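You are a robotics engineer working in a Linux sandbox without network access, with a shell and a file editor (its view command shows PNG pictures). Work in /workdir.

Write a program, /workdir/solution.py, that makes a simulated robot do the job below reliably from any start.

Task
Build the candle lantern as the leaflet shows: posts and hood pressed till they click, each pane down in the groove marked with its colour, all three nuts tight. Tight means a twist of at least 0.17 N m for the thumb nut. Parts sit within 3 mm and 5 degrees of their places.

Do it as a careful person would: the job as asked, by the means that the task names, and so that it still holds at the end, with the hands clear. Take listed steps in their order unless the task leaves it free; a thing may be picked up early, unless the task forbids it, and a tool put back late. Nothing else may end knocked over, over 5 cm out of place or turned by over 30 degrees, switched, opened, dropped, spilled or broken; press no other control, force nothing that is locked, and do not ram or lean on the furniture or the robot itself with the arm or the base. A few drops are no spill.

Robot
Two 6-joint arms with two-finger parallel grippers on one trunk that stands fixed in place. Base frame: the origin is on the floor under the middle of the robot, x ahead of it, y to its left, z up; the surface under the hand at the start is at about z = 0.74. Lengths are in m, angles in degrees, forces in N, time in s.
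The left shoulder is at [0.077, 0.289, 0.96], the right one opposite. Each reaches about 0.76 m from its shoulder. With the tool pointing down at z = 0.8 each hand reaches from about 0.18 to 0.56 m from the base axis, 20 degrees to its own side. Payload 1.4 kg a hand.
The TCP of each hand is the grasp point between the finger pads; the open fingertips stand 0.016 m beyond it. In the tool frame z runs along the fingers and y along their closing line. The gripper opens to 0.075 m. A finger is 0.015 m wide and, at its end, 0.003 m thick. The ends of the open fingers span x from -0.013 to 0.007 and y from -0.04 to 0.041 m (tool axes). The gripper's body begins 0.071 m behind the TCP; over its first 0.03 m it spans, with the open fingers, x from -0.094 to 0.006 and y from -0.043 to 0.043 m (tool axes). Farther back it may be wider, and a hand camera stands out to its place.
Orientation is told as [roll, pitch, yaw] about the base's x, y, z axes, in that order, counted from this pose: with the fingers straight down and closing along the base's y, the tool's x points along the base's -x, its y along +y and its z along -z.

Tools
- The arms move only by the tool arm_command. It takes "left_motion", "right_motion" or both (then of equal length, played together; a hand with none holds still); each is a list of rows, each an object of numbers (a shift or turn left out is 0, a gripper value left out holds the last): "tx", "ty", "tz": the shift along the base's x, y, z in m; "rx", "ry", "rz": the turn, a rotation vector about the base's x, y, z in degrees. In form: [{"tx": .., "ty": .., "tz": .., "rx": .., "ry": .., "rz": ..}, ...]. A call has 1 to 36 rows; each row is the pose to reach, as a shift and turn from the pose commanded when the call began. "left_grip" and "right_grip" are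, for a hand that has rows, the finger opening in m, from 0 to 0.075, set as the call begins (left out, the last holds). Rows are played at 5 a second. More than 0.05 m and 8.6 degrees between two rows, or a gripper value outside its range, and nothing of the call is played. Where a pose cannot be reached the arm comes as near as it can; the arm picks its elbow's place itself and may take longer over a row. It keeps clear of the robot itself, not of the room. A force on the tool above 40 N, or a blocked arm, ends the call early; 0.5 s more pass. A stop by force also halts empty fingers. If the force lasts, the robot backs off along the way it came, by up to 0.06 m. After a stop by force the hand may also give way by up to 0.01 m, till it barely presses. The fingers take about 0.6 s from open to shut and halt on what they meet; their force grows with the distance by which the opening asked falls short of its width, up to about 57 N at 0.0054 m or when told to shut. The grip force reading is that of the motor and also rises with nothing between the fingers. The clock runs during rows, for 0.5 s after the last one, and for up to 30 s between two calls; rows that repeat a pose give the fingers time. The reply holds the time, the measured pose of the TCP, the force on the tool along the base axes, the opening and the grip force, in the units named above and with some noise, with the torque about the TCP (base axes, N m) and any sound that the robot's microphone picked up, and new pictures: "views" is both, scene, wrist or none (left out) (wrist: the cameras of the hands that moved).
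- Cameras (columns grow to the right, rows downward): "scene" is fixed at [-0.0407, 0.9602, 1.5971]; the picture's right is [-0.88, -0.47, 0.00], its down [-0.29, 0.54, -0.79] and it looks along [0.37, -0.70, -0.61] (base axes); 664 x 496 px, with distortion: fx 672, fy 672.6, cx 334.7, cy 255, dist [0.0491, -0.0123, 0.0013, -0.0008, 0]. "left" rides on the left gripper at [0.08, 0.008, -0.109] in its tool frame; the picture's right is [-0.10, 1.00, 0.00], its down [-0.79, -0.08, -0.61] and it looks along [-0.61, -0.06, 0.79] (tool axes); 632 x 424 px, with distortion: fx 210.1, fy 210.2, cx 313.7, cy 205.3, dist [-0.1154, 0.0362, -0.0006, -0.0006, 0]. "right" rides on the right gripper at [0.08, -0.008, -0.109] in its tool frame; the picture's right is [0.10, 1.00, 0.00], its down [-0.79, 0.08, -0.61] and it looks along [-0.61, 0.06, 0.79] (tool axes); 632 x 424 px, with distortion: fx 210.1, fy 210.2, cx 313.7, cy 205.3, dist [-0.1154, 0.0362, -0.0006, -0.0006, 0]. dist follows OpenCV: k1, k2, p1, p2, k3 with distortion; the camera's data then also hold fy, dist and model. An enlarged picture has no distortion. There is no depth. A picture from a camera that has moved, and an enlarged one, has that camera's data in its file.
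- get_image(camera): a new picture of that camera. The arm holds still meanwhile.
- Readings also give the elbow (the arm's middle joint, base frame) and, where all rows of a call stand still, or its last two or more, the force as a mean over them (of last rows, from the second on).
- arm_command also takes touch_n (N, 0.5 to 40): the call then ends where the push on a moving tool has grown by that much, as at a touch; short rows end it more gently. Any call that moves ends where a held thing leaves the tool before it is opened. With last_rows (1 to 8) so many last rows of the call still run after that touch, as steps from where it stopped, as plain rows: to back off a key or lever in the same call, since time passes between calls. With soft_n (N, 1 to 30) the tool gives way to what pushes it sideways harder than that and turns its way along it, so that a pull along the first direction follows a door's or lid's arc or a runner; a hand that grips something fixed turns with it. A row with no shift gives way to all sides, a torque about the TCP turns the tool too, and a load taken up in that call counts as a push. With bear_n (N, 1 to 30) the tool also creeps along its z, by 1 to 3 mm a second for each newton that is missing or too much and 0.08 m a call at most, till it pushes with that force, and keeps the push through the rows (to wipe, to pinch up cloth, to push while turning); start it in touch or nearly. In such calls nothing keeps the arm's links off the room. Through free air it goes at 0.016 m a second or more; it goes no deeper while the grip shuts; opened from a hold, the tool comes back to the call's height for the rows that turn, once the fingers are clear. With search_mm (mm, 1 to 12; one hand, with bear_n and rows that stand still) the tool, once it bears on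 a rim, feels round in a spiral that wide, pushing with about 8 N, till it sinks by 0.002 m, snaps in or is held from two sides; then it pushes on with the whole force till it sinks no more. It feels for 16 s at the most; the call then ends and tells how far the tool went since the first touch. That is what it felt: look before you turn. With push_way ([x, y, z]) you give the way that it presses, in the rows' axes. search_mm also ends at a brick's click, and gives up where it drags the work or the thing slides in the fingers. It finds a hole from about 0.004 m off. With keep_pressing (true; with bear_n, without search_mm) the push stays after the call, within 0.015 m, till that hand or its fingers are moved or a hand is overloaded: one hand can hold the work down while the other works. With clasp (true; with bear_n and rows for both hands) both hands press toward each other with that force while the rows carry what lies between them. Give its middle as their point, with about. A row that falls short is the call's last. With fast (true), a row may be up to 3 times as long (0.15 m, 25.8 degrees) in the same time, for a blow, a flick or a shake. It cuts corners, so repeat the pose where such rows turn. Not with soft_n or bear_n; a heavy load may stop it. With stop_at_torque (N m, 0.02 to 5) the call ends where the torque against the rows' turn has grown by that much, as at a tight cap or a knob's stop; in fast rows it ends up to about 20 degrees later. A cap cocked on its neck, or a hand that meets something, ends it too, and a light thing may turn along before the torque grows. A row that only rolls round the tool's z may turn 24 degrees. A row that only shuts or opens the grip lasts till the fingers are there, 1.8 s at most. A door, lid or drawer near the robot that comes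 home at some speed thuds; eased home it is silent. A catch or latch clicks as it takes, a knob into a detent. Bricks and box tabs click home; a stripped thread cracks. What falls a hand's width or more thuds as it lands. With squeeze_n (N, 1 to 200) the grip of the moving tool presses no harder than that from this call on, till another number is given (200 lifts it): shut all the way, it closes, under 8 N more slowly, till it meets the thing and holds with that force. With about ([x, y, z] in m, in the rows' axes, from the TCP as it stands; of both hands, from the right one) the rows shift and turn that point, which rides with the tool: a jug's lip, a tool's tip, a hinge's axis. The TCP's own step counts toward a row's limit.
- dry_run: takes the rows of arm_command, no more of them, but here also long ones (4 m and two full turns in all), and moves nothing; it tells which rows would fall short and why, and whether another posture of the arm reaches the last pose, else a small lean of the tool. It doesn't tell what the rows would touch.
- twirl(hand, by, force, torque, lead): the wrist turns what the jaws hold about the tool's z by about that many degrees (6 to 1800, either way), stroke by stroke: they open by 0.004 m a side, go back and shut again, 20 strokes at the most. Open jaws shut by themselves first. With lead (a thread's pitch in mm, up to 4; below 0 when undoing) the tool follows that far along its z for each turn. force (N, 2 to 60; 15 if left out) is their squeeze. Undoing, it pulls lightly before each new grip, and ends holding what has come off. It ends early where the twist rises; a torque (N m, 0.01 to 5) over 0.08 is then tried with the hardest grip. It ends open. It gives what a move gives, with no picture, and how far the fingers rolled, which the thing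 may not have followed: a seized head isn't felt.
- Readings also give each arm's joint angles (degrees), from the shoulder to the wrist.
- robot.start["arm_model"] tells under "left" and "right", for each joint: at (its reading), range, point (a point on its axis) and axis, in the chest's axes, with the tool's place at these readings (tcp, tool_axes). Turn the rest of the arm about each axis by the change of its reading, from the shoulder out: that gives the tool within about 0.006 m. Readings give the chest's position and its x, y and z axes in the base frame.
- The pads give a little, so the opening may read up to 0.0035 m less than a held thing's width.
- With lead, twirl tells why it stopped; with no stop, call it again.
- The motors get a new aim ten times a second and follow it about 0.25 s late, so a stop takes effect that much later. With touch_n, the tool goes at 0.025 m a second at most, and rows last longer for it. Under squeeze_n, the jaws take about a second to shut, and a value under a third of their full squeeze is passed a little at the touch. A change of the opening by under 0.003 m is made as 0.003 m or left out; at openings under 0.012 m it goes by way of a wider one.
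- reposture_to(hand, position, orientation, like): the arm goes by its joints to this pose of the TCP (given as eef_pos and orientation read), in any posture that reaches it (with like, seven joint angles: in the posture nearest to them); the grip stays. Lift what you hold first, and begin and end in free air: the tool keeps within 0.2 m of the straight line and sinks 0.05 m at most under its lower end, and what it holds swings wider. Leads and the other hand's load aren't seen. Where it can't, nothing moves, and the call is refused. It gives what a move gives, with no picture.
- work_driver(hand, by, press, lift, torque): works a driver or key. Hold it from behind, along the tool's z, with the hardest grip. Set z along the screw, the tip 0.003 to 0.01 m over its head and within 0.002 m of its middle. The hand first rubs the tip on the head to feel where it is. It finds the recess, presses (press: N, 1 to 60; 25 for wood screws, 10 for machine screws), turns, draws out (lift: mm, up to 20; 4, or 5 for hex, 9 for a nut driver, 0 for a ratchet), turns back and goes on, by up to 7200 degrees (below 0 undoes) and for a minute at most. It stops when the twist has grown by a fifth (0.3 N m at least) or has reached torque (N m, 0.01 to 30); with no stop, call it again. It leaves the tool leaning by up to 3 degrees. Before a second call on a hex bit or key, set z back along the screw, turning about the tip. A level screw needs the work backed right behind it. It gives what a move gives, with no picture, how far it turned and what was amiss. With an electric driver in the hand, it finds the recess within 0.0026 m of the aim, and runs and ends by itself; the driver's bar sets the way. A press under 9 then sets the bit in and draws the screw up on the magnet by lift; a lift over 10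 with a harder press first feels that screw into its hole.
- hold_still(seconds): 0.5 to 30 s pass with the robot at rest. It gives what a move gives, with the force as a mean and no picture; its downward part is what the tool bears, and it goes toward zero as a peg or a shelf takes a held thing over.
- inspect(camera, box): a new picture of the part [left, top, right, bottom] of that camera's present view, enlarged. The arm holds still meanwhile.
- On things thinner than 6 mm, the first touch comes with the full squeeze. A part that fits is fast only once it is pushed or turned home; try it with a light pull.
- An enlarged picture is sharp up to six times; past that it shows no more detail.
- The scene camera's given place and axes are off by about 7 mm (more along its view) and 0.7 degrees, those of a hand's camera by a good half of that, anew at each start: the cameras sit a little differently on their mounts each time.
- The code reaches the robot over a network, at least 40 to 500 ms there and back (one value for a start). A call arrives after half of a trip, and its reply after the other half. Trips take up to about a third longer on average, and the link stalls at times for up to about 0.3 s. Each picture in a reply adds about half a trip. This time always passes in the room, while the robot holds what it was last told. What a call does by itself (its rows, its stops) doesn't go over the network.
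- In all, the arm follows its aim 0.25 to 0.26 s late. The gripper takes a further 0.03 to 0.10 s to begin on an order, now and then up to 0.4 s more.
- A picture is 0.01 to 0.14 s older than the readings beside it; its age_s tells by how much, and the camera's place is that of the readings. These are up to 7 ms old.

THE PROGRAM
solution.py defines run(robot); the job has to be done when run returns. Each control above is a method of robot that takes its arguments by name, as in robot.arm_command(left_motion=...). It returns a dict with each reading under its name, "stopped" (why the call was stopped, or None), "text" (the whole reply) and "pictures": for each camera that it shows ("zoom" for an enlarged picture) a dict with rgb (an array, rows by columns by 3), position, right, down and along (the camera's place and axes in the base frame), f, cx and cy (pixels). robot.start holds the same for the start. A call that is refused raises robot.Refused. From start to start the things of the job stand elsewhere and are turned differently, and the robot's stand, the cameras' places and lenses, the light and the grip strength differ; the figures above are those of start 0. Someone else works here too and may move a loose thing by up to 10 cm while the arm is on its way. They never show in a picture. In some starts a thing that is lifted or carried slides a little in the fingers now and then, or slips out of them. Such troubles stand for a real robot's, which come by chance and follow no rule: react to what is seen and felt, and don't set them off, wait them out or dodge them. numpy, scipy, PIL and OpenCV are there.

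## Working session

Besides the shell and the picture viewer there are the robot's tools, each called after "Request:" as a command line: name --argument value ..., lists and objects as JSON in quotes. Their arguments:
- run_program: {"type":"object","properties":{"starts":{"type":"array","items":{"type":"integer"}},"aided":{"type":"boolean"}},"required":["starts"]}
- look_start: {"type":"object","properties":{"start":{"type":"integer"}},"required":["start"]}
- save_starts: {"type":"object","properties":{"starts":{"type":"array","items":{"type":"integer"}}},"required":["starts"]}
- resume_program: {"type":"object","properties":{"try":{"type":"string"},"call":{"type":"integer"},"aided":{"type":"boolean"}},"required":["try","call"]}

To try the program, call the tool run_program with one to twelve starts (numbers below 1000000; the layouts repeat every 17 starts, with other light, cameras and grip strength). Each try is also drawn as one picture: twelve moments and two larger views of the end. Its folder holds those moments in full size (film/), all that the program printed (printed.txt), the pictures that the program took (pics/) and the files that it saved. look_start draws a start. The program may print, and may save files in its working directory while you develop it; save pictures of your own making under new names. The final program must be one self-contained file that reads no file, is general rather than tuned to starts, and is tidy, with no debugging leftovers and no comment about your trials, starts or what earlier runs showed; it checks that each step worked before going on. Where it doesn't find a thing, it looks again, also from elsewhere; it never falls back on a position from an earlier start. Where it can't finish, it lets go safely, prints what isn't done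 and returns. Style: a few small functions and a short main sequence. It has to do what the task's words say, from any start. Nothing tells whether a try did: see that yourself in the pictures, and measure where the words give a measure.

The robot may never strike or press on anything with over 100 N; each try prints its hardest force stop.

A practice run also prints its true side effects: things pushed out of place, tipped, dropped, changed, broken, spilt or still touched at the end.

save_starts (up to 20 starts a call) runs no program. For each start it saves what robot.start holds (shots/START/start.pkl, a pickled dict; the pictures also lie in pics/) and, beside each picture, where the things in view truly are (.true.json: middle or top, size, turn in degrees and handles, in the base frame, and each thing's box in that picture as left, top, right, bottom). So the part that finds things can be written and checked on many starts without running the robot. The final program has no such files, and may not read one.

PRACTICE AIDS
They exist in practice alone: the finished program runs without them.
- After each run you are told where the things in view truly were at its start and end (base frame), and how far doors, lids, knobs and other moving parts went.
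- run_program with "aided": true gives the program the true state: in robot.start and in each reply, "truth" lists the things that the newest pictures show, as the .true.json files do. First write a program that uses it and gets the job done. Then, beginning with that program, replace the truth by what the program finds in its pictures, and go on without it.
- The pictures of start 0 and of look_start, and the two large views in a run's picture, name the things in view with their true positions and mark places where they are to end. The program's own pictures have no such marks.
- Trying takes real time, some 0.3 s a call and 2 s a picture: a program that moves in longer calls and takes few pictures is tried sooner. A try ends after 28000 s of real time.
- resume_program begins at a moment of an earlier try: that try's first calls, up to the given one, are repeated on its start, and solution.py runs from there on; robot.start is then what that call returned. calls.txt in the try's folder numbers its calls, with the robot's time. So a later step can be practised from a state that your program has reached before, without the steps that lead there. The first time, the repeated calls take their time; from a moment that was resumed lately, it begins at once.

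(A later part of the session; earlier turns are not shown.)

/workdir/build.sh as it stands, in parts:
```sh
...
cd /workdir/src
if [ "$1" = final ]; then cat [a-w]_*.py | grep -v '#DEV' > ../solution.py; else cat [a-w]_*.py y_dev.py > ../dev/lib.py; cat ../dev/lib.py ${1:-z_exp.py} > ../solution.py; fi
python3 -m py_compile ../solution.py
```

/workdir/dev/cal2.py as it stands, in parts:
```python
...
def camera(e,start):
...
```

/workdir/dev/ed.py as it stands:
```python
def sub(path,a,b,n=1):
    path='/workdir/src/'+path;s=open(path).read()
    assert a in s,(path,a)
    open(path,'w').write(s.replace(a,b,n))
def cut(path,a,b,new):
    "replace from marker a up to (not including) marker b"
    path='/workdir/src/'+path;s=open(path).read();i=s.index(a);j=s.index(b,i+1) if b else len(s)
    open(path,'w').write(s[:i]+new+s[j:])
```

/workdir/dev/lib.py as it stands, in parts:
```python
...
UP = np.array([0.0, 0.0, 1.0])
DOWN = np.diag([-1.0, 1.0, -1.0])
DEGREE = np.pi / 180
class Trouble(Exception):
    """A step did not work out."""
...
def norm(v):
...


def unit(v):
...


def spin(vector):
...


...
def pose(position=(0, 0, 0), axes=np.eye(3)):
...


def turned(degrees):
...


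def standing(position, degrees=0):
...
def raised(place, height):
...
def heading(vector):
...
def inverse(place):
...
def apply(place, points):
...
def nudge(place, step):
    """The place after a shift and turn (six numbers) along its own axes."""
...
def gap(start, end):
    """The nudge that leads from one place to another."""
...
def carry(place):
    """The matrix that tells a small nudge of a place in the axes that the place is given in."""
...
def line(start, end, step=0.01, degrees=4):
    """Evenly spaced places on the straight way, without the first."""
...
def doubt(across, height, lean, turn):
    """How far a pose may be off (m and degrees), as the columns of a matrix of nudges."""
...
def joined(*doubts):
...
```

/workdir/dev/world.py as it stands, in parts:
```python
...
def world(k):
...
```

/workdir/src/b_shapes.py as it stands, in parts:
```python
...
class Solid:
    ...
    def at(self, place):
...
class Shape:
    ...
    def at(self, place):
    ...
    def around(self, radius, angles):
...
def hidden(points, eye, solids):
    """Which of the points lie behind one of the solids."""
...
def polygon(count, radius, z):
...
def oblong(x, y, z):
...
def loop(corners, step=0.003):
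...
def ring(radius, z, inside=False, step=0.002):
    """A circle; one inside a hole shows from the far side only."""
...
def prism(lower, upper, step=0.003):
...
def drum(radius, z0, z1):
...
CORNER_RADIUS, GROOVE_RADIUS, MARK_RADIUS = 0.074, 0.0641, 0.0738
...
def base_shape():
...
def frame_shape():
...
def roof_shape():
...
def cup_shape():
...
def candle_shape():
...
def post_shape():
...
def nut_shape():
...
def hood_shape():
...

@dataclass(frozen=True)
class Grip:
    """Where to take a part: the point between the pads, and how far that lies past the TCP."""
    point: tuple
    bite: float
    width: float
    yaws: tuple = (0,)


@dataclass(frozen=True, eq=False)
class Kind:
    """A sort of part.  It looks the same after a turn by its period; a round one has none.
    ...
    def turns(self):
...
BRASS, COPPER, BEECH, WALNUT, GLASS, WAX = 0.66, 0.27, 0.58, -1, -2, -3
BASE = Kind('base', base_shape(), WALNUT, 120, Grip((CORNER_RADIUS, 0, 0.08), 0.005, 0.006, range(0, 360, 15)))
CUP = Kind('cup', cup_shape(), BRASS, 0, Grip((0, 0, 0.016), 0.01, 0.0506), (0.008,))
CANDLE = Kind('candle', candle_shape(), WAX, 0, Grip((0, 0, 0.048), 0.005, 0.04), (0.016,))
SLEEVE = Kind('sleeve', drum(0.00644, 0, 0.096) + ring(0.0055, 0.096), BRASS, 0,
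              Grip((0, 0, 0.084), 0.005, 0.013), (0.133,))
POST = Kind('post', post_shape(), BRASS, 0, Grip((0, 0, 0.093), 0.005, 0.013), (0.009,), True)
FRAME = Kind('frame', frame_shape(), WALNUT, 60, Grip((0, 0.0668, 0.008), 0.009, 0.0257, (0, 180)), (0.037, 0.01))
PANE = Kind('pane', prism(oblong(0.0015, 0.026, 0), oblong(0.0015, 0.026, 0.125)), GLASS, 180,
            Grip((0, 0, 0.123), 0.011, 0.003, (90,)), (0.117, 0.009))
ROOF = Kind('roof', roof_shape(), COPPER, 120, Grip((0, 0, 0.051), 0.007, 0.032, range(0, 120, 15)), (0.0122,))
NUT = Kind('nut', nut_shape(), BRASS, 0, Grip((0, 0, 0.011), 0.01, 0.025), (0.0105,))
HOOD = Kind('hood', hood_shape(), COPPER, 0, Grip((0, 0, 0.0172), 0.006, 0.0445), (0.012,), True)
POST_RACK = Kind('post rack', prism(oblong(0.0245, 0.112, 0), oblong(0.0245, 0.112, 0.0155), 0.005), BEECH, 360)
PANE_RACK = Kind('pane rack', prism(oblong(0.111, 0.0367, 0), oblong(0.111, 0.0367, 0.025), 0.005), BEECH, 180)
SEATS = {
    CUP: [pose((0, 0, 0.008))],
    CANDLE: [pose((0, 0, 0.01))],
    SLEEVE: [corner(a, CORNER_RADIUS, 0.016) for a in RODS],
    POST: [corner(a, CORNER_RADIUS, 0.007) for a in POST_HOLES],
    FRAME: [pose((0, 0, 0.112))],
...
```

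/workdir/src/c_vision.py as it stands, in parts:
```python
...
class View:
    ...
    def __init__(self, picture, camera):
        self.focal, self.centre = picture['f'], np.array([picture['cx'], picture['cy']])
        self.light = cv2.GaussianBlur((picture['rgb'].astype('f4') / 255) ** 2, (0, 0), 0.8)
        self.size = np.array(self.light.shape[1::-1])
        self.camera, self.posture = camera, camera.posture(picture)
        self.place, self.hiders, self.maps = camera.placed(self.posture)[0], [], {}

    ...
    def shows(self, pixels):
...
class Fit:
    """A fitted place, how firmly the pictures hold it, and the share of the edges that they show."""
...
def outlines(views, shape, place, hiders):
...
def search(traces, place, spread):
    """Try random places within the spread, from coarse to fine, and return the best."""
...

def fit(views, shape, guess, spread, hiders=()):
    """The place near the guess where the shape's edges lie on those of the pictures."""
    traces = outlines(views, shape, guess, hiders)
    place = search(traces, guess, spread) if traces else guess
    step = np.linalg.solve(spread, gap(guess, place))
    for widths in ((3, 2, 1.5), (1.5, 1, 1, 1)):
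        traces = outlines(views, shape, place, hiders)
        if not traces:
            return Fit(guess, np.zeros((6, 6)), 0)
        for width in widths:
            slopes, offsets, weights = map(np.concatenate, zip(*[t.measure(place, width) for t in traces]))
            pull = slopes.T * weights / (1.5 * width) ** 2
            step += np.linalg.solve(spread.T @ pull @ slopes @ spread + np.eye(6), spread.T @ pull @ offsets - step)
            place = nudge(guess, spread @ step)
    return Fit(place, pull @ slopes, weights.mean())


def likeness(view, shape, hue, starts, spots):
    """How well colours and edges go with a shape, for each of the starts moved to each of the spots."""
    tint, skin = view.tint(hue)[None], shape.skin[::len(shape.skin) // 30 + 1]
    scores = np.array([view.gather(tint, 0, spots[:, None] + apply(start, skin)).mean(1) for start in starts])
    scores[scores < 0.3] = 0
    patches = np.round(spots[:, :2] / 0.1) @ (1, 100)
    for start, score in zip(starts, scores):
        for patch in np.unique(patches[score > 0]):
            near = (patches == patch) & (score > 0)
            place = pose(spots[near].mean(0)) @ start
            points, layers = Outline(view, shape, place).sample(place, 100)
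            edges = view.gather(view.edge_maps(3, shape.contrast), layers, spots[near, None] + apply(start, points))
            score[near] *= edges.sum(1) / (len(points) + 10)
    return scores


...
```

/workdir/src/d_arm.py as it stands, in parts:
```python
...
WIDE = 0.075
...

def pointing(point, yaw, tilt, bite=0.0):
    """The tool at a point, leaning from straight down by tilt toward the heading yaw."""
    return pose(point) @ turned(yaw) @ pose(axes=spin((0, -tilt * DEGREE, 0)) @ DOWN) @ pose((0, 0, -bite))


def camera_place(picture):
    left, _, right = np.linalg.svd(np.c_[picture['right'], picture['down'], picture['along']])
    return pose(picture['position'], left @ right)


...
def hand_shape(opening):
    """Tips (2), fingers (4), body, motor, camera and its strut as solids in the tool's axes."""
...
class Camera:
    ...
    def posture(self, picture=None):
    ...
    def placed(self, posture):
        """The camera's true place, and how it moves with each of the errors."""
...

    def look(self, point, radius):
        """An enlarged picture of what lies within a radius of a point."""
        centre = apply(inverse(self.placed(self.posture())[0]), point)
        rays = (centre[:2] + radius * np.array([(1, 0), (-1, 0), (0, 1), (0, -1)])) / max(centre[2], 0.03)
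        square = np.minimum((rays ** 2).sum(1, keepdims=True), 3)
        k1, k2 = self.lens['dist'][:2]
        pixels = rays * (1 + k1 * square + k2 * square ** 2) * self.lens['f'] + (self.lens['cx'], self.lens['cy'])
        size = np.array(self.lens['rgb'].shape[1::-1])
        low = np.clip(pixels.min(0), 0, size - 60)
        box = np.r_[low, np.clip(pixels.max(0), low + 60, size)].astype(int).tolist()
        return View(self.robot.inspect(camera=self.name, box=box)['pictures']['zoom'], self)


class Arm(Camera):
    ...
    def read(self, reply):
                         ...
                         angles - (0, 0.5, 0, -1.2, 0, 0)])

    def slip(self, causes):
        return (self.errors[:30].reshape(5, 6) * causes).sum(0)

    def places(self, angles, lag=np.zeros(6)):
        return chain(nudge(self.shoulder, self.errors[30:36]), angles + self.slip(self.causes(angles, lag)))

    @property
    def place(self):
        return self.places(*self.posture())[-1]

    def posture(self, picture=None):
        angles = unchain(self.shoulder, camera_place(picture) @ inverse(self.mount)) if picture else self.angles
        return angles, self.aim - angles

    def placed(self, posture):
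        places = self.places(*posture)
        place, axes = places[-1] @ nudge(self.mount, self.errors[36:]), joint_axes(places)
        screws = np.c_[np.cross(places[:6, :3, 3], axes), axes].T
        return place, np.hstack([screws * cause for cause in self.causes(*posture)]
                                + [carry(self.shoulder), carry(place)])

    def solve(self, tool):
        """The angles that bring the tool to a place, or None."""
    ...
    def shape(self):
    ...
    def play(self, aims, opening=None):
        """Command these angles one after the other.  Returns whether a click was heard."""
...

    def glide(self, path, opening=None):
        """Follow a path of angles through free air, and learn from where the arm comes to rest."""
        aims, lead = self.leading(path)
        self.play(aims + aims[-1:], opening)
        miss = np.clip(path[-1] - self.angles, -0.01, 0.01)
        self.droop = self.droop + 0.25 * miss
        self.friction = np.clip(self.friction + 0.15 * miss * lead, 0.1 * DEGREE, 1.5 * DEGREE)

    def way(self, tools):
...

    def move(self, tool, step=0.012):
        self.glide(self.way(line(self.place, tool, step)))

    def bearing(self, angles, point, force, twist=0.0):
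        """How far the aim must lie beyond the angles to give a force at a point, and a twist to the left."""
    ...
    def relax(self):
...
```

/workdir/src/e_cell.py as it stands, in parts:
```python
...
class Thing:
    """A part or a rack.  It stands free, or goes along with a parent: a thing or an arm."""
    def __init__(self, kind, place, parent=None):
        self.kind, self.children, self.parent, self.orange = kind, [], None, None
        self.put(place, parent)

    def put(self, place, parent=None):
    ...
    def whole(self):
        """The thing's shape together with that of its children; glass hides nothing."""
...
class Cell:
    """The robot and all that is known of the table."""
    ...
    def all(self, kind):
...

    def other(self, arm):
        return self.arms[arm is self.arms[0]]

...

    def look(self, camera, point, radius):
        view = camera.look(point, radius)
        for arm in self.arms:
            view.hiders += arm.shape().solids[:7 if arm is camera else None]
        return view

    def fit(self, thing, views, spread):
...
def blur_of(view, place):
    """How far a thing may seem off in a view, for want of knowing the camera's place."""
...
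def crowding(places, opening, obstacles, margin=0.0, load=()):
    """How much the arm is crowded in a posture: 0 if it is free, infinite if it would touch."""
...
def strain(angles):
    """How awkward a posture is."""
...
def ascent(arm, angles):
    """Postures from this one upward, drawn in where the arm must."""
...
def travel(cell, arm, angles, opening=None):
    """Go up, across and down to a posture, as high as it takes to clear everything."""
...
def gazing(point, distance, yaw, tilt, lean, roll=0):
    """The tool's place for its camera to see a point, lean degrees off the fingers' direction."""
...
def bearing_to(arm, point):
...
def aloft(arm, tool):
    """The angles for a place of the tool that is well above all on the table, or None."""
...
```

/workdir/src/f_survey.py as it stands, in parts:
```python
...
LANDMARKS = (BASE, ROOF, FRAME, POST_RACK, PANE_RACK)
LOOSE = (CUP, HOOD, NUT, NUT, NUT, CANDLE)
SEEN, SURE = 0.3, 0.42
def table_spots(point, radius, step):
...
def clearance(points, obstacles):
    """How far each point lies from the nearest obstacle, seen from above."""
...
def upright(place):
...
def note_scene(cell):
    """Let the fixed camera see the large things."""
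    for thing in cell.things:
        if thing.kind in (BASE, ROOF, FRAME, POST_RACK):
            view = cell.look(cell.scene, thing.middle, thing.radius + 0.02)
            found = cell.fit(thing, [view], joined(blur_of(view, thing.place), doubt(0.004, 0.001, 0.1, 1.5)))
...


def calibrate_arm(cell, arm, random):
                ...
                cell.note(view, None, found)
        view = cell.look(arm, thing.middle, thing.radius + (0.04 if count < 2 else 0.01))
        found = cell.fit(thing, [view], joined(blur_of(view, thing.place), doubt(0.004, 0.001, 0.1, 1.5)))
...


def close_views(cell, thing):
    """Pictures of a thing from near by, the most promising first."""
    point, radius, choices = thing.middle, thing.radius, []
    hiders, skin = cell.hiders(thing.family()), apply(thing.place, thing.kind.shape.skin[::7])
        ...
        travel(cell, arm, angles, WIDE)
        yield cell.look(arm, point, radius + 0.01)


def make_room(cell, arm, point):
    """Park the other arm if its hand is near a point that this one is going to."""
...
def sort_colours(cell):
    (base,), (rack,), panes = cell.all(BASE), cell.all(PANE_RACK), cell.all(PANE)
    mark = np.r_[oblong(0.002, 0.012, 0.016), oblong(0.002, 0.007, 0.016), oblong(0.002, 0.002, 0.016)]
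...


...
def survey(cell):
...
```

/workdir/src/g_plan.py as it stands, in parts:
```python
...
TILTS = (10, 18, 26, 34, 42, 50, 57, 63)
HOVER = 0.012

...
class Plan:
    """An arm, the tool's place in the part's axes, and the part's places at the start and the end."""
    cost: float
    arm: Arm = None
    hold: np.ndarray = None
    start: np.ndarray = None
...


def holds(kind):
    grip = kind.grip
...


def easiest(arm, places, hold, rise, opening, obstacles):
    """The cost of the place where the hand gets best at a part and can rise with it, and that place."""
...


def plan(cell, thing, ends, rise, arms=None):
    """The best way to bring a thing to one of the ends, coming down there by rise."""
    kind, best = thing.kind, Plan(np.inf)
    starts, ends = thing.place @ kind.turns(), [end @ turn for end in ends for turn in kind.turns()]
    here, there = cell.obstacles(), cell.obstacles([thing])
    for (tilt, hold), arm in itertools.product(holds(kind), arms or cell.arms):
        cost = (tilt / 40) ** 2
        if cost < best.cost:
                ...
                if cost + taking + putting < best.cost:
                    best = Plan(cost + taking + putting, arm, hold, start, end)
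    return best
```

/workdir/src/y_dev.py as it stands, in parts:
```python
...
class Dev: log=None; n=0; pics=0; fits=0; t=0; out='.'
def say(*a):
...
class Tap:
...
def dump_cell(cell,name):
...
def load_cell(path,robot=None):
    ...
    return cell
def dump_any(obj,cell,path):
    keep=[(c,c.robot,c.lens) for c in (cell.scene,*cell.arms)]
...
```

```bash
cd /workdir/dev; python3 - <<'E'
from ed import *
D='d_arm.py'
cut(D,"    def look(self","        square =",'''    def look(self, points, margin):
        """An enlarged picture of a point, or of several, with a margin around."""
        seen = apply(inverse(self.placed(self.posture())[0]), np.reshape(points, (-1, 1, 3)))
        rays = (seen[..., :2] + margin * np.array([(1, 0), (-1, 0), (0, 1), (0, -1)])) / np.maximum(seen[..., 2:], 0.03)
        rays = rays.reshape(-1, 2)
''')
sub(D,"    def glide(self, path, opening=None):","    def glide(self, path, opening=None, learn=0.4):")
sub(D,"""        miss = np.clip(path[-1] - self.angles, -0.01, 0.01)
        self.droop = self.droop + 0.25 * miss
        self.friction = np.clip(self.friction + 0.15 * miss * lead, 0.1 * DEGREE, 1.5 * DEGREE)
""","""        miss = learn * np.clip(path[-1] - self.angles, -0.02, 0.02)
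        self.droop = self.droop + 0.7 * miss
        self.friction = np.clip(self.friction + 0.3 * miss * lead, 0.1 * DEGREE, 1.5 * DEGREE)
        say(f'    glide {self.name} miss',((path[-1]-self.angles)/DEGREE).round(2),'lead',lead.round(1),'mm',(1e3*(self.place-self.places(path[-1])[-1])[:3,3]).round(1))  #DEV
""")
sub(D,"""    def move(self, tool, step=0.012):
        self.glide(self.way(line(self.place, tool, step)))
""","""    def move(self, tool, step=0.01, learn=0.7):
        self.glide(self.way(line(self.place, tool, step)), learn=learn)
""")
C='c_vision.py'
sub(C,"        self.place, self.hiders, self.maps = camera.placed(self.posture)[0], [], {}","        self.place, self.blur, self.hiders, self.maps = camera.placed(self.posture)[0], np.zeros((6, 6)), [], {}")
cut(C,"def fit(views","def likeness",'''def fit(views, shape, guess, spread, hiders=()):
    """The place near the guess where the shape's edges lie on those of the pictures.

    The unknowns are a nudge within the spread, and for each view one within its own blur.
    """
    traces = outlines(views, shape, guess, hiders)
    place = search(traces, guess, spread) if traces else guess
    step = np.r_[np.linalg.solve(spread, gap(guess, place)), np.zeros(6 * len(views))]
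    local = carry(inverse(guess))
    mixes = {view: np.hstack([spread] + [local @ other.blur * (other is view) for other in views]) for view in views}
    for widths in ((3, 2, 1.5), (1.5, 1, 1, 1)):
        traces = outlines(views, shape, place, hiders)
        if not traces:
            return Fit(guess, np.zeros((6, 6)), 0)
        for width in widths:
            measures = [trace.measure(nudge(guess, mixes[trace.view] @ step), width) for trace in traces]
            slopes, offsets, weights = map(np.concatenate, zip(*measures))
            mixed = np.concatenate([m[0] @ mixes[trace.view] for m, trace in zip(measures, traces)])
            trust = weights / (1.5 * width) ** 2
            step += np.linalg.solve(mixed.T * trust @ mixed + np.eye(len(step)), mixed.T * trust @ offsets - step)
            place = nudge(guess, spread @ step[:6])
    return Fit(place, slopes.T * trust @ slopes, weights.mean())


''')
E_='e_cell.py'
sub(E_,"""    def look(self, camera, point, radius):
        view = camera.look(point, radius)""","""    def look(self, camera, points, margin):
        view = camera.look(points, margin)""")
sub(E_,"""    @property
    def middle(self):
        skin = self.whole().skin
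        return apply(self.place, (skin.min(0) + skin.max(0)) / 2)

    @property
    def radius(self):
        return norm(apply(self.place, self.whole().skin) - self.middle).max()
""","""    @property
    def skin(self):
        return apply(self.place, self.whole().skin)

    @property
    def middle(self):
        skin = self.skin
        return (skin.min(0) + skin.max(0)) / 2
""")
sub(E_,"    def other(self, arm):","""    @property
    def lantern(self):
        return self.all(BASE)[0]

    def other(self, arm):""")
F='f_survey.py'
sub(F,"cell.look(cell.scene, thing.middle, thing.radius + 0.02)","cell.look(cell.scene, thing.skin, 0.03)")
sub(F,"cell.look(arm, thing.middle, thing.radius + (0.04 if count < 2 else 0.01))","cell.look(arm, thing.skin, 0.04 if count < 2 else 0.015)")
sub(F,"point, radius, choices = thing.middle, thing.radius, []","point, choices = thing.middle, []")
sub(F,"yield cell.look(arm, point, radius + 0.01)","yield cell.look(arm, thing.skin, 0.03)")
sub(F,"(base,), (rack,), panes = cell.all(BASE), cell.all(PANE_RACK), cell.all(PANE)","base, (rack,), panes = cell.lantern, cell.all(PANE_RACK), cell.all(PANE)")
sub('g_plan.py',"HOVER = 0.012","HOVER = 0.01")
E
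cat >> ../src/g_plan.py <<'E'
def free_spots(cell, thing, kept_free=np.zeros((0, 3))):
    """Places on the table with room around them, those in easy reach first."""
    spots = table_spots(0, 2, 0.02)
    spots = spots[(spots[:, 0] > cell.edge + 0.035) & (spots[:, 0] < 0.62) & (abs(spots[:, 1]) < 0.48)]
    room = clearance(spots, np.r_[cell.obstacles([thing]), kept_free]) - np.ptp(thing.skin[:, :2], axis=0).max() / 2
    reach = np.min([norm((spots - arm.shoulder[:3, 3])[:, :2]) for arm in cell.arms], 0)
    costs = abs(reach - 0.37) + 2 * np.maximum(0.05 - room, 0) + 0.15 * norm(spots - thing.middle)
    costs[room < 0.015] = np.inf
    while costs.min() < np.inf:
        spot = spots[costs.argmin()]
        costs[norm(spots - spot) < 0.05] = np.inf
        yield standing(spot, heading(thing.place[:3, 0]))


def station(cell):
    """Where to build: near the edge between the racks, turned so that the arms reach all the sides."""
    base, choices = cell.lantern, []
    fixed = np.concatenate([t.skin for t in cell.things if t.kind in LANDMARKS and t is not base])
    for x, y in itertools.product(max(cell.edge + 0.08, 0.39) + np.arange(3) * 0.01, np.arange(-0.06, 0.16, 0.005)):
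        turn = bearing_to(cell.arms[0], np.array([x, y])) + 72
        place = min(standing((x, y), turn) @ BASE.turns(), key=lambda p: norm(gap(base.place, p)[3:]))
        room = clearance(swept(base.place, place), fixed).min()
        choices.append((abs(y - 0.04) + 3 * x + 4 * max(0.025 - room, 0) + (room < 0.004), place))
    return min(choices, key=lambda choice: choice[0])[1]


def swept(start, end):
    """Points of the area that the base passes over."""
    rim = np.concatenate([loop(polygon(6, radius, 0), 0.01).edges[:, 0] for radius in (0.092, 0.05)])
    return np.concatenate([apply(place, rim) for place in line(start, end, 0.02, 10)])


def viewpoint(cell, thing, tools):
    """The posture in which the other hand best sees a thing go in, with the working hand in these places."""
    worker, watcher = thing.arm, thing.watcher


E
python3 - <<'E'
from ed import *
cut('g_plan.py',"def viewpoint(",None,'''def viewpoint(cell, thing, way, rise):
    """The posture in which the free hand best watches a thing go to the end of its way."""
    watcher, hand = cell.other(way.arm), hand_shape(round(thing.kind.grip.width, 3))
    hands = [hand.at(raised(way.end @ way.hold, height)) for height in (0, rise)]
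    obstacles = np.concatenate([cell.obstacles([thing])] + [shape.skin[::3] for shape in hands])
    sights = [apply(raised(way.end, height), thing.kind.shape.skin[::9]) for height in (0, rise)]
    point, hiders = (sights[1].mean(0) + cell.lantern.middle) / 2, cell.hiders([thing])
    own_line = unit((way.end @ way.hold @ way.arm.mount - way.end)[:2, 3])
    choices = []
    for yaw, tilt, distance in itertools.product((0, -25, 25, -50, 50), (20, 35, 50), (0.28, 0.33, 0.38)):
        choices.append(aloft(watcher, gazing(point, distance, bearing_to(watcher, point) + yaw, tilt, 18)))

    def cost(angles):
        places = watcher.places(angles)
        eye = (places[-1] @ watcher.mount)[:3, 3]
        blocked = sum(hidden(points, eye, hiders + shape.solids).mean() for points, shape in zip(sights, hands))
        return (0.5 * strain(angles) + 2 * blocked + 2 * (own_line @ unit((eye - way.end[:3, 3])[:2])) ** 2
                + 5 * norm(eye - point) + 3 * crowding(places, WIDE, obstacles, 0.06)
                + 0.3 * abs(angles - watcher.angles).max())

    return min((angles for angles in choices if angles is not None), key=cost)


''')
E
cat > ../src/h_skills.py <<'E'
# ---------------------------------------------------------------- taking and putting

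def rise_by(arm, height):
    arm.glide(ascent(arm, arm.angles)[:2 + int(height / 0.016)], learn=0.7)


def press(arm, point, force):
    """Bear down at a point, without leaning the hand.  Returns whether a click was heard."""
    rest = arm.angles + arm.droop
    beyond = arm.bearing(arm.angles, point, -force * UP)
    return arm.play([*np.linspace(arm.aim, rest + beyond, 3 + int(force / 4))[1:], rest + beyond])


def grasp(cell, thing, way):
    """Look at a thing from above, go down to it and shut the fingers on it."""
    arm, grip = way.arm, thing.kind.grip
    thing.put(way.start, thing.parent)
    make_room(cell, arm, thing.middle)
    travel(cell, arm, ascent(arm, *arm.way([thing.place @ way.hold]))[:5][-1], grip.width + 0.02)
    view = cell.look(arm, thing.skin, 0.012)
    lean = 1.2 if thing.parent else 0.2
    found = cell.fit(thing, [view], joined(blur_of(view, thing.place), doubt(0.003, 0.0005, lean, 1.5)))
    if found.quality < SEEN:
        raise Trouble(f'the {thing.kind.name} is not where it was')
    thing.put(found.place, thing.parent)
    tool = thing.place @ way.hold
    arm.glide(ascent(arm, *arm.way([tool]))[3:0:-1], learn=0.7)
    for _ in range(3):
        arm.move(tool)
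        if norm(gap(arm.place, tool)[:3]) < 0.0013:
            break
    arm.grip(0)
    say('grasped', thing.kind.name, arm.opening)  #DEV
    if not -0.005 < arm.opening - grip.width < 0.003:
        raise Trouble(f'the fingers missed the {thing.kind.name}')
    arm.relax()
    offset = apply(inverse(arm.place), tool[:3, 3]) * (1, 0, 1)
    thing.put(arm.place @ pose(offset) @ inverse(way.hold), arm)


def take(cell, thing, way):
    grasp(cell, thing, way)
    way.arm.move(raised(way.arm.place, 0.032), 0.008)


def release(thing, parent=None):
    arm = thing.parent
    arm.relax()
    thing.put(thing.place, parent)
    arm.grip(thing.kind.grip.width + 0.012)


def set_down(cell, thing, place):
    """Put a held thing on the table."""
    arm = thing.parent
    travel(cell, arm, *arm.way([raised(place, 0.02) @ inverse(thing.local)]))
    view = cell.look(arm, thing.skin, 0.012)
    found = cell.fit(thing, [view], in_hand(thing))
    if found.quality < SEEN:
        raise Trouble(f'the {thing.kind.name} has slipped')
    thing.put(found.place, arm)
    arm.move(raised(place, 0.005) @ inverse(thing.local))
    arm.move(raised(place, -0.003) @ inverse(thing.local), 0.003, 0)
    release(thing)
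    thing.put(upright(thing.place))
    rise_by(arm, 0.05)


def in_hand(thing):
    """How far a held thing may be off: it can slide and turn between the pads."""
    return carry(inverse(thing.local)) @ np.diag([0.003, 0.0007, 0.003, 0.01, 0.04, 0.01])


def drag(cell, goal):
    """Slide the base over the table by one of its rods."""
    base = cell.lantern
    way = plan(cell, base, [goal], 0, turns=False)
    grasp(cell, base, way)
    arm = way.arm
    goal = way.end
    for _ in range(4):
        miss = gap(base.place, goal)
        say('drag miss', miss)  #DEV
        if norm(miss[:2]) < 0.005 and abs(miss[5]) < 3 * DEGREE:
            break
        places = [upright(base.place), *line(upright(base.place), goal, 0.008, 3)]
        path = arm.way([place @ way.hold for place in places])
        point, pull = base.kind.grip.point, 3.5 * unit((goal @ way.hold - arm.place)[:3, 3] * (1, 1, 0))
        arm.play([angles + arm.droop + arm.bearing(angles, apply(place, np.array(point)), pull)
                  for angles, place in zip(path, places)])
        arm.relax()
    release(base)
    base.put(upright(base.place))
    arm.grip(0.03)
    rise_by(arm, 0.1)


# ---------------------------------------------------------------- fitting parts to the lantern

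def register(cell, view):
    """Correct the place of a view's camera by the lantern in it.  Returns whether the lantern shows."""
    lantern = cell.lantern
    spread = joined(blur_of(view, lantern.place), doubt(0.002, 0.0005, 0.1, 1))
    found = cell.fit(lantern, [view], spread)
    view.place = lantern.place @ inverse(found.place) @ view.place
    cover = np.linalg.inv(found.firmness + np.linalg.inv(spread @ spread.T))
    view.blur = carry(lantern.place) @ joined(np.linalg.cholesky(cover), doubt(0.0001, 0.0001, 0.02, 0.02))
    return found.quality > SEEN


def measure(cell, thing):
    """Find a thing's place at the lantern, with the cameras of both hands."""
    points = np.r_[cell.lantern.skin[::5], thing.skin[::5]]
    views = [view for view in (cell.look(arm, points, 0.006) for arm in cell.arms) if register(cell, view)]
    if not views:
        raise Trouble('the lantern is not where it was')
    found = cell.fit(thing, views, doubt(0.003, 0.003, 2, 2))
    if found.quality < SEEN:
        raise Trouble(f'the {thing.kind.name} is not where it should be')
    thing.put(found.place, thing.parent)


def off_seat(cell, thing, seat):
    """How far a thing is from its seat: sideways, in height, and in degrees."""
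    miss = gap(cell.lantern.place @ seat, thing.place)
    say('    off', (miss[:3] * 1e3).round(1), (miss[3:] / DEGREE).round(1))  #DEV
    return norm(miss[:2]), miss[2], norm(miss[3:6 if thing.kind.period else 5]) / DEGREE


def lower_to(cell, thing, seat, height, step=0.006, learn=0.7):
    thing.parent.move(raised(cell.lantern.place @ seat, height) @ inverse(thing.local), step, learn)


def enter(cell, thing, seat, mouth):
    """Line a held thing up above a mouth and lower it in; where it stands on the rim, try again."""
    for attempt in range(4):
        for height in (0.008, 0.004, 0.006, 0.003, 0.003):
            lower_to(cell, thing, seat, mouth + height)
            measure(cell, thing)
            aside, _, degrees = off_seat(cell, thing, seat)
            if aside < 0.0011 and degrees < 1.2 and height < 0.007:
                break
        lower_to(cell, thing, seat, max(mouth - 0.007, -0.002), 0.003, 0)
        if off_seat(cell, thing, seat)[1] < mouth - 0.003:
            return
        measure(cell, thing); off_seat(cell, thing, seat)  #DEV
        if attempt == 1: return  #DEV
    raise Trouble(f'the {thing.kind.name} does not go in')


def push_home(cell, thing, seat):
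    arm = thing.parent
    lower_to(cell, thing, seat, -0.002, 0.008, 0)
    off_seat(cell, thing, seat)  #DEV
    point = apply(thing.place, np.array(thing.kind.grip.point))
    if not thing.kind.clicks:
        press(arm, point, 5)
    elif not any(press(arm, point, force) for force in (10, 17, 24, 31)):
        raise Trouble(f'the {thing.kind.name} does not click')
    off_seat(cell, thing, seat)  #DEV


def insert(cell, thing, way):
    """Take a thing and lower it into the seat at the end of its way."""
    kind, arm, seat = thing.kind, way.arm, inverse(cell.lantern.place) @ way.end
    rise = kind.mouths[0] + HOVER
    take(cell, thing, way)
    travel(cell, cell.other(arm), viewpoint(cell, thing, way, rise), WIDE)
    travel(cell, arm, *arm.way([raised(way.end, rise) @ inverse(thing.local)]))
    measure(cell, thing)
    off_seat(cell, thing, seat)  #DEV
    for mouth in kind.mouths:
        enter(cell, thing, seat, mouth)
    push_home(cell, thing, seat)
    release(thing)
    rise_by(arm, 0.03)
    measure(cell, thing)
    aside, height, degrees = off_seat(cell, thing, seat)
    say('SEATED', kind.name, (inverse(cell.lantern.place) @ thing.place)[:3, 3])  #DEV
    thing.put(cell.lantern.place @ seat, cell.lantern)


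E
cat > ../src/w_main.py <<'E'
# ---------------------------------------------------------------- the job

def move_aside(cell, thing, kept_free=np.zeros((0, 3))):
    """Put a loose thing down at a free spot in easy reach."""
    ways = [plan(cell, thing, [spot], 0.02) for spot in itertools.islice(free_spots(cell, thing, kept_free), 3)]
    way = min(ways, key=lambda way: way.cost)
    say('aside', thing.kind.name, [round(w.cost, 2) for w in ways], way.end[:2, 3])  #DEV
    take(cell, thing, way)
    set_down(cell, thing, way.end)


def set_up_base(cell):
    base, goal = cell.lantern, station(cell)
    area = swept(base.place, goal)
    for thing in cell.things:
        if thing.kind in LOOSE and clearance(thing.skin, area).min() < 0.012:
            move_aside(cell, thing, area)
    drag(cell, goal)
    for view in close_views(cell, base):
        found = cell.fit(base, [view], joined(blur_of(view, base.place), doubt(0.006, 0.0005, 0.1, 5)))
        if found.quality > SURE:
            return base.put(upright(found.place))


def open_seats(cell, kind):
    taken = [child.local[:3, 3] for child in cell.lantern.children if child.kind is kind]
    return [seat for seat in SEATS[kind] if all(norm(seat[:3, 3] - place) > 0.01 for place in taken)]


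def install(cell, thing, seat):
    end, rise = cell.lantern.place @ seat, thing.kind.mouths[0] + HOVER
    way = plan(cell, thing, [end], rise)
    say('PLAN', thing.kind.name, way.cost)  #DEV
    if way.cost > 4 and not thing.parent:
        move_aside(cell, thing)
        way = plan(cell, thing, [end], rise)
    if not way.arm:
        raise Trouble(f'no way to bring the {thing.kind.name} to its place')
    say('WAY', way.cost, way.arm.name, np.arccos(-way.hold[2, 2]) / DEGREE)  #DEV
    insert(cell, thing, way)


E
python3 - <<'E'
from ed import *
sub('g_plan.py','''def plan(cell, thing, ends, rise, arms=None):
    """The best way to bring a thing to one of the ends, coming down there by rise."""
    kind, best = thing.kind, Plan(np.inf)
    starts, ends = thing.place @ kind.turns(), [end @ turn for end in ends for turn in kind.turns()]
    here, there = cell.obstacles(), cell.obstacles([thing])
    for (tilt, hold), arm in itertools.product(holds(kind), arms or cell.arms):
''','''def plan(cell, thing, end, rise):
    """The best way to bring a thing to an end, coming down there by rise."""
    kind, best = thing.kind, Plan(np.inf)
    starts, ends = thing.place @ kind.turns(), end @ kind.turns()
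    here, there = cell.obstacles(), cell.obstacles([thing])
    for (tilt, hold), arm in itertools.product(holds(kind), cell.arms):
''')
sub('g_plan.py',"def free_spots(",'''def plan_drag(cell, goal):
    """The best way to slide the base to a goal by one of its rods."""
    base, best, obstacles = cell.lantern, Plan(np.inf), cell.obstacles([cell.lantern])
    for (tilt, hold), arm, turn in itertools.product(holds(BASE), cell.arms, BASE.turns()):
        if (tilt / 40) ** 2 < best.cost:
            pulling = easiest(arm, [goal @ turn], hold, 0.03, 0.03, obstacles)[0] + (tilt / 40) ** 2
            if pulling < best.cost:
                cost = pulling + easiest(arm, [base.place @ turn], hold, 0.08, 0.03, cell.obstacles())[0]
                if cost < best.cost:
                    best = Plan(cost, arm, turn @ hold, base.place, goal)
    return best


def free_spots(''')
sub('h_skills.py',"""    way = plan(cell, base, [goal], 0, turns=False)
    grasp(cell, base, way)
    arm = way.arm
    goal = way.end
""","""    way = plan_drag(cell, goal)
    grasp(cell, base, way)
    arm = way.arm
""")
sub('h_skills.py',"""        point, pull = base.kind.grip.point, 3.5 * unit((goal @ way.hold - arm.place)[:3, 3] * (1, 1, 0))
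        arm.play([angles + arm.droop + arm.bearing(angles, apply(place, np.array(point)), pull)
                  for angles, place in zip(path, places)])""","""        pull = 3.5 * unit((goal @ way.hold - arm.place)[:3, 3] * (1, 1, 0))
        arm.play([angles + arm.droop + arm.bearing(angles, (place @ way.hold)[:3, 3], pull)
                  for angles, place in zip(path, places)])""")
sub('h_skills.py',"[:5][-1], grip.width + 0.02)","[:7 if thing.kind is BASE else 5][-1], grip.width + 0.02)")
sub('h_skills.py',"[3:0:-1], learn=0.7)","[5 if thing.kind is BASE else 3:0:-1], learn=0.7)")
sub('w_main.py',"plan(cell, thing, [spot], 0.02)","plan(cell, thing, spot, 0.02)")
sub('w_main.py',"plan(cell, thing, [end], rise)","plan(cell, thing, end, rise)",2)
sub('h_skills.py',"    thing.put(way.start, thing.parent)\n","    thing.put(way.start, thing.parent)\n")
E
cd ..; ./build.sh; cd dev; cat > s2.py <<'E'
from world import *
for k in map(int,sys.argv[1:]):
    cell=world(k);t0=time.time();goal=station(cell);w=plan_drag(cell,goal)
    o=f'{k} goal {goal[:2,3].round(3)} turn {gap(cell.lantern.place,goal)[5]/DEGREE:.0f} drag {w.cost:.1f}{w.arm and w.arm.name[0]}{w.arm and np.arccos(-w.hold[2,2])/DEGREE:.0f} ({time.time()-t0:.0f}s)'
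    cell.lantern.put(goal);cell.things=[t for t in cell.things if t.kind is not NUT]+[Thing(HOOD,standing((.72,-.38)))]
    for kind in (CUP,CANDLE,SLEEVE,POST,FRAME,PANE,ROOF,HOOD):
        o+=' | '+kind.name;t0=time.time()
        for thing,seat in zip(cell.all(kind),SEATS[kind]):
            w=plan(cell,thing,goal@seat,kind.mouths[0]+HOVER)
            o+=f' {w.cost:.1f}{w.arm.name[0]}{np.arccos(-w.hold[2,2])/DEGREE:.0f}' if w.arm else ' --'
            if kind in(CUP,CANDLE) and w.cost>4:
                thing.put(next(free_spots(cell,thing)));w=plan(cell,thing,goal@seat,kind.mouths[0]+HOVER);o+=f'>{w.cost:.1f}{w.arm.name[0]}{np.arccos(-w.hold[2,2])/DEGREE:.0f}' if w.arm else '>--'
            thing.put(goal@seat,cell.lantern)
        o+=f' ({time.time()-t0:.0f}s)'
    print(o,flush=True)
E
python3 s2.py 0 5 10 & python3 s2.py 4 13 14; wait
```

```text
4 goal [0.416 0.045] turn 34 drag 0.6r26 (3s) | cup -->6.0r18 (1s) | candle 7.4l63>0.5l18 (0s) | sleeve 1.2r42 0.4r18 0.2r18 (0s) | post 0.4r26 0.1r10 0.4r26 (0s) | frame 2.5l10 (0s) | pane 1.4l18 1.6l18 1.5l18 1.6l18 -- 3.1l34 (1s) | roof 1.1r34 (0s) | hood 1.6r50 (0s)
0 goal [0.39 0.04] turn 20 drag 0.6r26 (3s) | cup 6.0r18>6.0r18 (1s) | candle 1.2l18 (1s) | sleeve 0.9r34 0.2r18 0.1r10 (0s) | post 0.4r18 0.1r10 0.2r18 (0s) | frame 2.7l10 (0s) | pane 1.4l18 1.6l18 0.9l10 1.4l18 -- 2.7l26 (1s) | roof 0.9r34 (0s) | hood 1.6r50 (0s)
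5 goal [0.432 0.025] turn 34 drag 0.6r26 (3s) | cup -->6.0r18 (1s) | candle 6.0l63>0.5l18 (1s) | sleeve 1.1r42 0.3r18 0.2r18 (0s) | post 0.4r26 0.1r10 0.4r26 (0s) | frame -- (0s) | pane 1.5l18 2.7l26 1.5l18 2.5l26 -- 3.6l42 (1s) | roof 0.5r26 (0s) | hood 1.6r50 (0s)
13 goal [0.436 0.07 ] turn 40 drag 0.9l26 (3s) | cup 6.6r26>6.0r18 (1s) | candle 4.6l34>0.5l18 (1s) | sleeve 1.6r50 0.5r26 0.4r26 (1s) | post 0.7r34 0.1r10 0.5l26 (0s) | frame -- (0s) | pane 1.4l18 1.6l18 1.5l18 1.6l18 -- 3.1l34 (1s) | roof 1.3r42 (0s) | hood 1.6r50 (0s)
14 goal [0.436 0.055] turn -9 drag 0.6l26 (3s) | cup -->6.1r26 (1s) | candle 5.6l63>0.5l18 (0s) | sleeve 0.5r26 0.5r26 1.3r42 (0s) | post 0.1r10 0.5r26 0.5l26 (0s) | frame 5.6l18 (0s) | pane 1.5l18 1.8l18 -- 3.3l34 1.4l18 2.6l26 (1s) | roof 1.5r42 (0s) | hood 1.6r50 (0s)
10 goal [0.43  0.095] turn -30 drag 0.8l34 (3s) | cup -->6.1r26 (1s) | candle 0.7l26 (0s) | sleeve 0.7r26 0.6r26 1.6r50 (1s) | post 0.1r10 0.7r34 0.4l26 (0s) | frame 2.6l10 (0s) | pane 0.9l10 1.4l18 -- 2.9l34 1.4l18 1.6l18 (1s) | roof 1.3r42 (0s) | hood 1.6r50 (0s)
```

```bash
cd /workdir/dev; python3 - <<'E'
from ed import *
B='b_shapes.py'
cut(B,"@dataclass(frozen=True)\nclass Grip","@dataclass(frozen=True, eq",'''@dataclass(frozen=True)
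class Grip:
    """Where to take a part: the point between the pads, the width there, and how low the fingertips go."""
    point: tuple
    width: float
    floor: float
    yaws: tuple = (0,)


''')
cut(B,"BASE = Kind(","POST_RACK = Kind",'''BASE = Kind('base', base_shape(), WALNUT, 120, Grip((CORNER_RADIUS, 0, 0.085), 0.006, 0.072, range(0, 360, 15)))
CUP = Kind('cup', cup_shape(), BRASS, 0, Grip((0, 0, 0.014), 0.0506, 0.0095), (0.008,))
CANDLE = Kind('candle', candle_shape(), WAX, 0, Grip((0, 0, 0.052), 0.04, 0.042), (0.016,))
SLEEVE = Kind('sleeve', drum(0.00644, 0, 0.096) + ring(0.0055, 0.096), BRASS, 0,
              Grip((0, 0, 0.085), 0.013, 0.074), (0.133,))
POST = Kind('post', post_shape(), BRASS, 0, Grip((0, 0, 0.094), 0.013, 0.083), (0.009,), True)
FRAME = Kind('frame', frame_shape(), WALNUT, 60, Grip((0, 0.0668, 0.008), 0.0257, 0.003, (0, 180)), (0.037, 0.01))
PANE = Kind('pane', prism(oblong(0.0015, 0.026, 0), oblong(0.0015, 0.026, 0.125)), GLASS, 180,
            Grip((0, 0, 0.122), 0.003, 0.117, (90,)), (0.117, 0.009))
ROOF = Kind('roof', roof_shape(), COPPER, 120, Grip((0, 0, 0.049), 0.032, 0.04, range(0, 120, 15)), (0.0122,))
NUT = Kind('nut', nut_shape(), BRASS, 0, Grip((0, 0, 0.009), 0.025, 0.0035), (0.0105,))
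HOOD = Kind('hood', hood_shape(), COPPER, 0, Grip((0, 0, 0.0172), 0.0445, 0.008), (0.012,), True)
''')
D='d_arm.py'
cut(D,"def pointing(","def camera_place",'''def pointing(point, yaw, tilt):
    """The tool at a point, leaning from straight down by tilt toward the heading yaw."""
    return pose(point) @ turned(yaw) @ pose(axes=spin((0, -tilt * DEGREE, 0)) @ DOWN)


''')
G='g_plan.py'
cut(G,"def holds(","def easiest",'''def holding(grip, yaw, tilt):
    """The tool's place in a part's axes: the pads' middle line at the point, their lowest corner at the floor."""
    past = (grip.point[2] - grip.floor - 0.007 * np.sin(tilt * DEGREE)) / np.cos(tilt * DEGREE)
    tool = pointing(grip.point, yaw, tilt) @ pose((0, 0, max(past, 0.004) - 0.016))
    return raised(tool, grip.floor - apply(tool, np.array([0.007, 0, 0.016]))[2])


def holds(kind):
    return [(tilt, holding(kind.grip, yaw, tilt)) for tilt in TILTS for yaw in kind.grip.yaws]


''')
sub('e_cell.py',"self.kind, self.children, self.parent, self.orange = kind, [], None, None","self.kind, self.children, self.parent, self.orange, self.done = kind, [], None, None, False")
cut('w_main.py',"def open_seats(",None,'''def open_seats(cell, kind):
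    """The seats that still lack their part, the farthest from the left arm first."""
    taken = [child.local[:3, 3] for child in cell.lantern.children if child.kind is kind and child.done]
    seats = [seat for seat in SEATS[kind] if all(norm(seat[:3, 3] - place) > 0.01 for place in taken)]
    return sorted(seats, key=lambda seat: -norm((cell.lantern.place @ seat - cell.arms[0].shoulder)[:3, 3]))


def part_for(cell, kind, seat):
    """The nearest loose part that suits a seat."""
    parts = [thing for thing in cell.all(kind) if not thing.done]
    if kind is PANE:
        parts = [pane for pane in parts if pane.orange == cell.marks[round(heading(seat[:3, 3])) % 360]]
    return min(parts, key=lambda thing: norm((thing.place - cell.lantern.place @ seat)[:3, 3]))


def plan_to(cell, thing, seat):
    return plan(cell, thing, cell.lantern.place @ seat, thing.kind.mouths[0] + HOVER)


def pass_over(cell, pane, seat):
    """Stand a pane in a slot from which the other hand can take it to its own."""
    place, parent, options = pane.place, pane.parent, []
    for slot in open_seats(cell, PANE):
        first = plan_to(cell, pane, slot)
        pane.put(cell.lantern.place @ slot)
        options.append((first.cost + plan_to(cell, pane, seat).cost, first))
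        pane.put(place, parent)
    insert(cell, pane, min(options, key=lambda option: option[0])[1])


def install(cell, thing, seat):
    way = plan_to(cell, thing, seat)
    say('PLAN', thing.kind.name, way.cost, way.tilt)  #DEV
    if way.tilt > (50 if thing.kind in (HOOD, FRAME, ROOF, SLEEVE, POST) else 42):
        if thing.kind is PANE:
            pass_over(cell, thing, seat)
        elif not thing.parent:
            move_aside(cell, thing)
        way = plan_to(cell, thing, seat)
    if not way.arm:
        raise Trouble(f'no way to bring the {thing.kind.name} to its place')
    say('WAY', way.cost, way.arm.name, way.tilt)  #DEV
    insert(cell, thing, way)
    thing.done = True


def build(cell):
    for kind in SEATS:
        for seat in open_seats(cell, kind):
            install(cell, part_for(cell, kind, seat), seat)
            checkpoint(cell, kind.name)  #DEV


''')
sub(G,"    cost: float\n    arm: Arm = None","    cost: float\n    tilt: float = 90\n    arm: Arm = None")
sub(G,"Plan(cost + taking + putting, arm,","Plan(cost + taking + putting, tilt, arm,")
sub(G,"Plan(cost, arm, turn","Plan(cost, tilt, arm, turn")
sub('y_dev.py',"def dump_any(",'''def checkpoint(cell,name):
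    dump_cell(cell,f'ck{Dev.n:04d}');say('CHECKPOINT',Dev.n,name)
    if name in Dev.stop: raise SystemExit
def begin(robot):
    "cell from scratch, or from the checkpoint that tmp/resume.txt names"
    if robot.start['time_s']==0: return None
    run,n=open('/workdir/tmp/resume.txt').read().split();Dev.n=int(n)
    cell=load_cell(f'/workdir/runs/{run}/ck{Dev.n:04d}.cell',robot)
    for a in cell.arms: a.read(robot.start)
    return cell
def dump_any(''')
sub('y_dev.py',"out='.'","out='.'; stop=()")
E
cat > ../src/z_exp.py <<'E'
def run(robot):
    robot=Tap(robot);Dev.stop=open('/workdir/tmp/stop.txt').read().split()
    try:
        cell=begin(robot)
        if not cell:
            cell=Cell(robot);survey(cell);cell.ready=False
            for t in cell.things:
                if not t.parent: say(t.kind.name,t.place[:3,3],round(heading(t.place[:3,0]),1))
            checkpoint(cell,'survey')
        if not cell.ready:
            set_up_base(cell);cell.ready=True;checkpoint(cell,'base')
        build(cell)
    except SystemExit: pass
    except Exception:
        say(traceback.format_exc());print(traceback.format_exc()[-200:])
E
cd ..; echo roof > tmp/stop.txt; ./build.sh; cd dev; sed -i 's/np.arccos(-w.hold\[2,2\])\/DEGREE/w.tilt/g' s2.py; python3 s2.py 0 5 & python3 s2.py 13 14; wait
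```

```text
0 goal [0.39 0.04] turn 20 drag 0.3l18 (2s) | cup 5.6r26>5.5r26 (1s) | candle 0.8l18 (0s) | sleeve 0.9r34 0.2r18 0.2r10 (0s) | post 0.4r18 0.1r10 0.2r18 (0s) | frame 0.3l10 (0s) | pane 0.6l18 0.7l18 0.7l18 0.6l18 -- 1.5l34 (0s) | roof 0.9r34 (0s) | hood 1.6r50 (0s)
13 goal [0.436 0.07 ] turn 40 drag 0.7l26 (3s) | cup 5.5r26>5.5r26 (1s) | candle 3.0l34 (0s) | sleeve 1.7r50 0.5r26 0.4r26 (1s) | post 0.7r34 0.1r10 0.5l26 (0s) | frame 0.7l26 (0s) | pane 0.6l18 0.7l18 0.7l18 0.8l18 -- 1.7l34 (0s) | roof 1.3r42 (0s) | hood 1.6r50 (0s)
5 goal [0.432 0.025] turn 34 drag 0.3r18 (2s) | cup -->5.5r26 (1s) | candle 4.6l57>0.2l18 (0s) | sleeve 1.1r42 0.3r18 0.2r18 (0s) | post 0.4r26 0.1r10 0.4r26 (0s) | frame 1.9l50 (0s) | pane 0.7l18 1.1l26 0.7l18 1.0l26 -- 1.9l42 (0s) | roof 0.5r26 (0s) | hood 1.6r50 (0s)
14 goal [0.436 0.055] turn -9 drag 0.3l18 (2s) | cup -->5.5r26 (1s) | candle 4.3l63>0.2l18 (0s) | sleeve 0.5r26 0.4r26 1.3r42 (0s) | post 0.1r10 0.5r26 0.5l26 (0s) | frame 1.0l34 (0s) | pane 0.7l18 0.9l26 -- 1.8l42 0.6l18 1.1l26 (0s) | roof 1.4r42 (0s) | hood 1.6r50 (0s)
```

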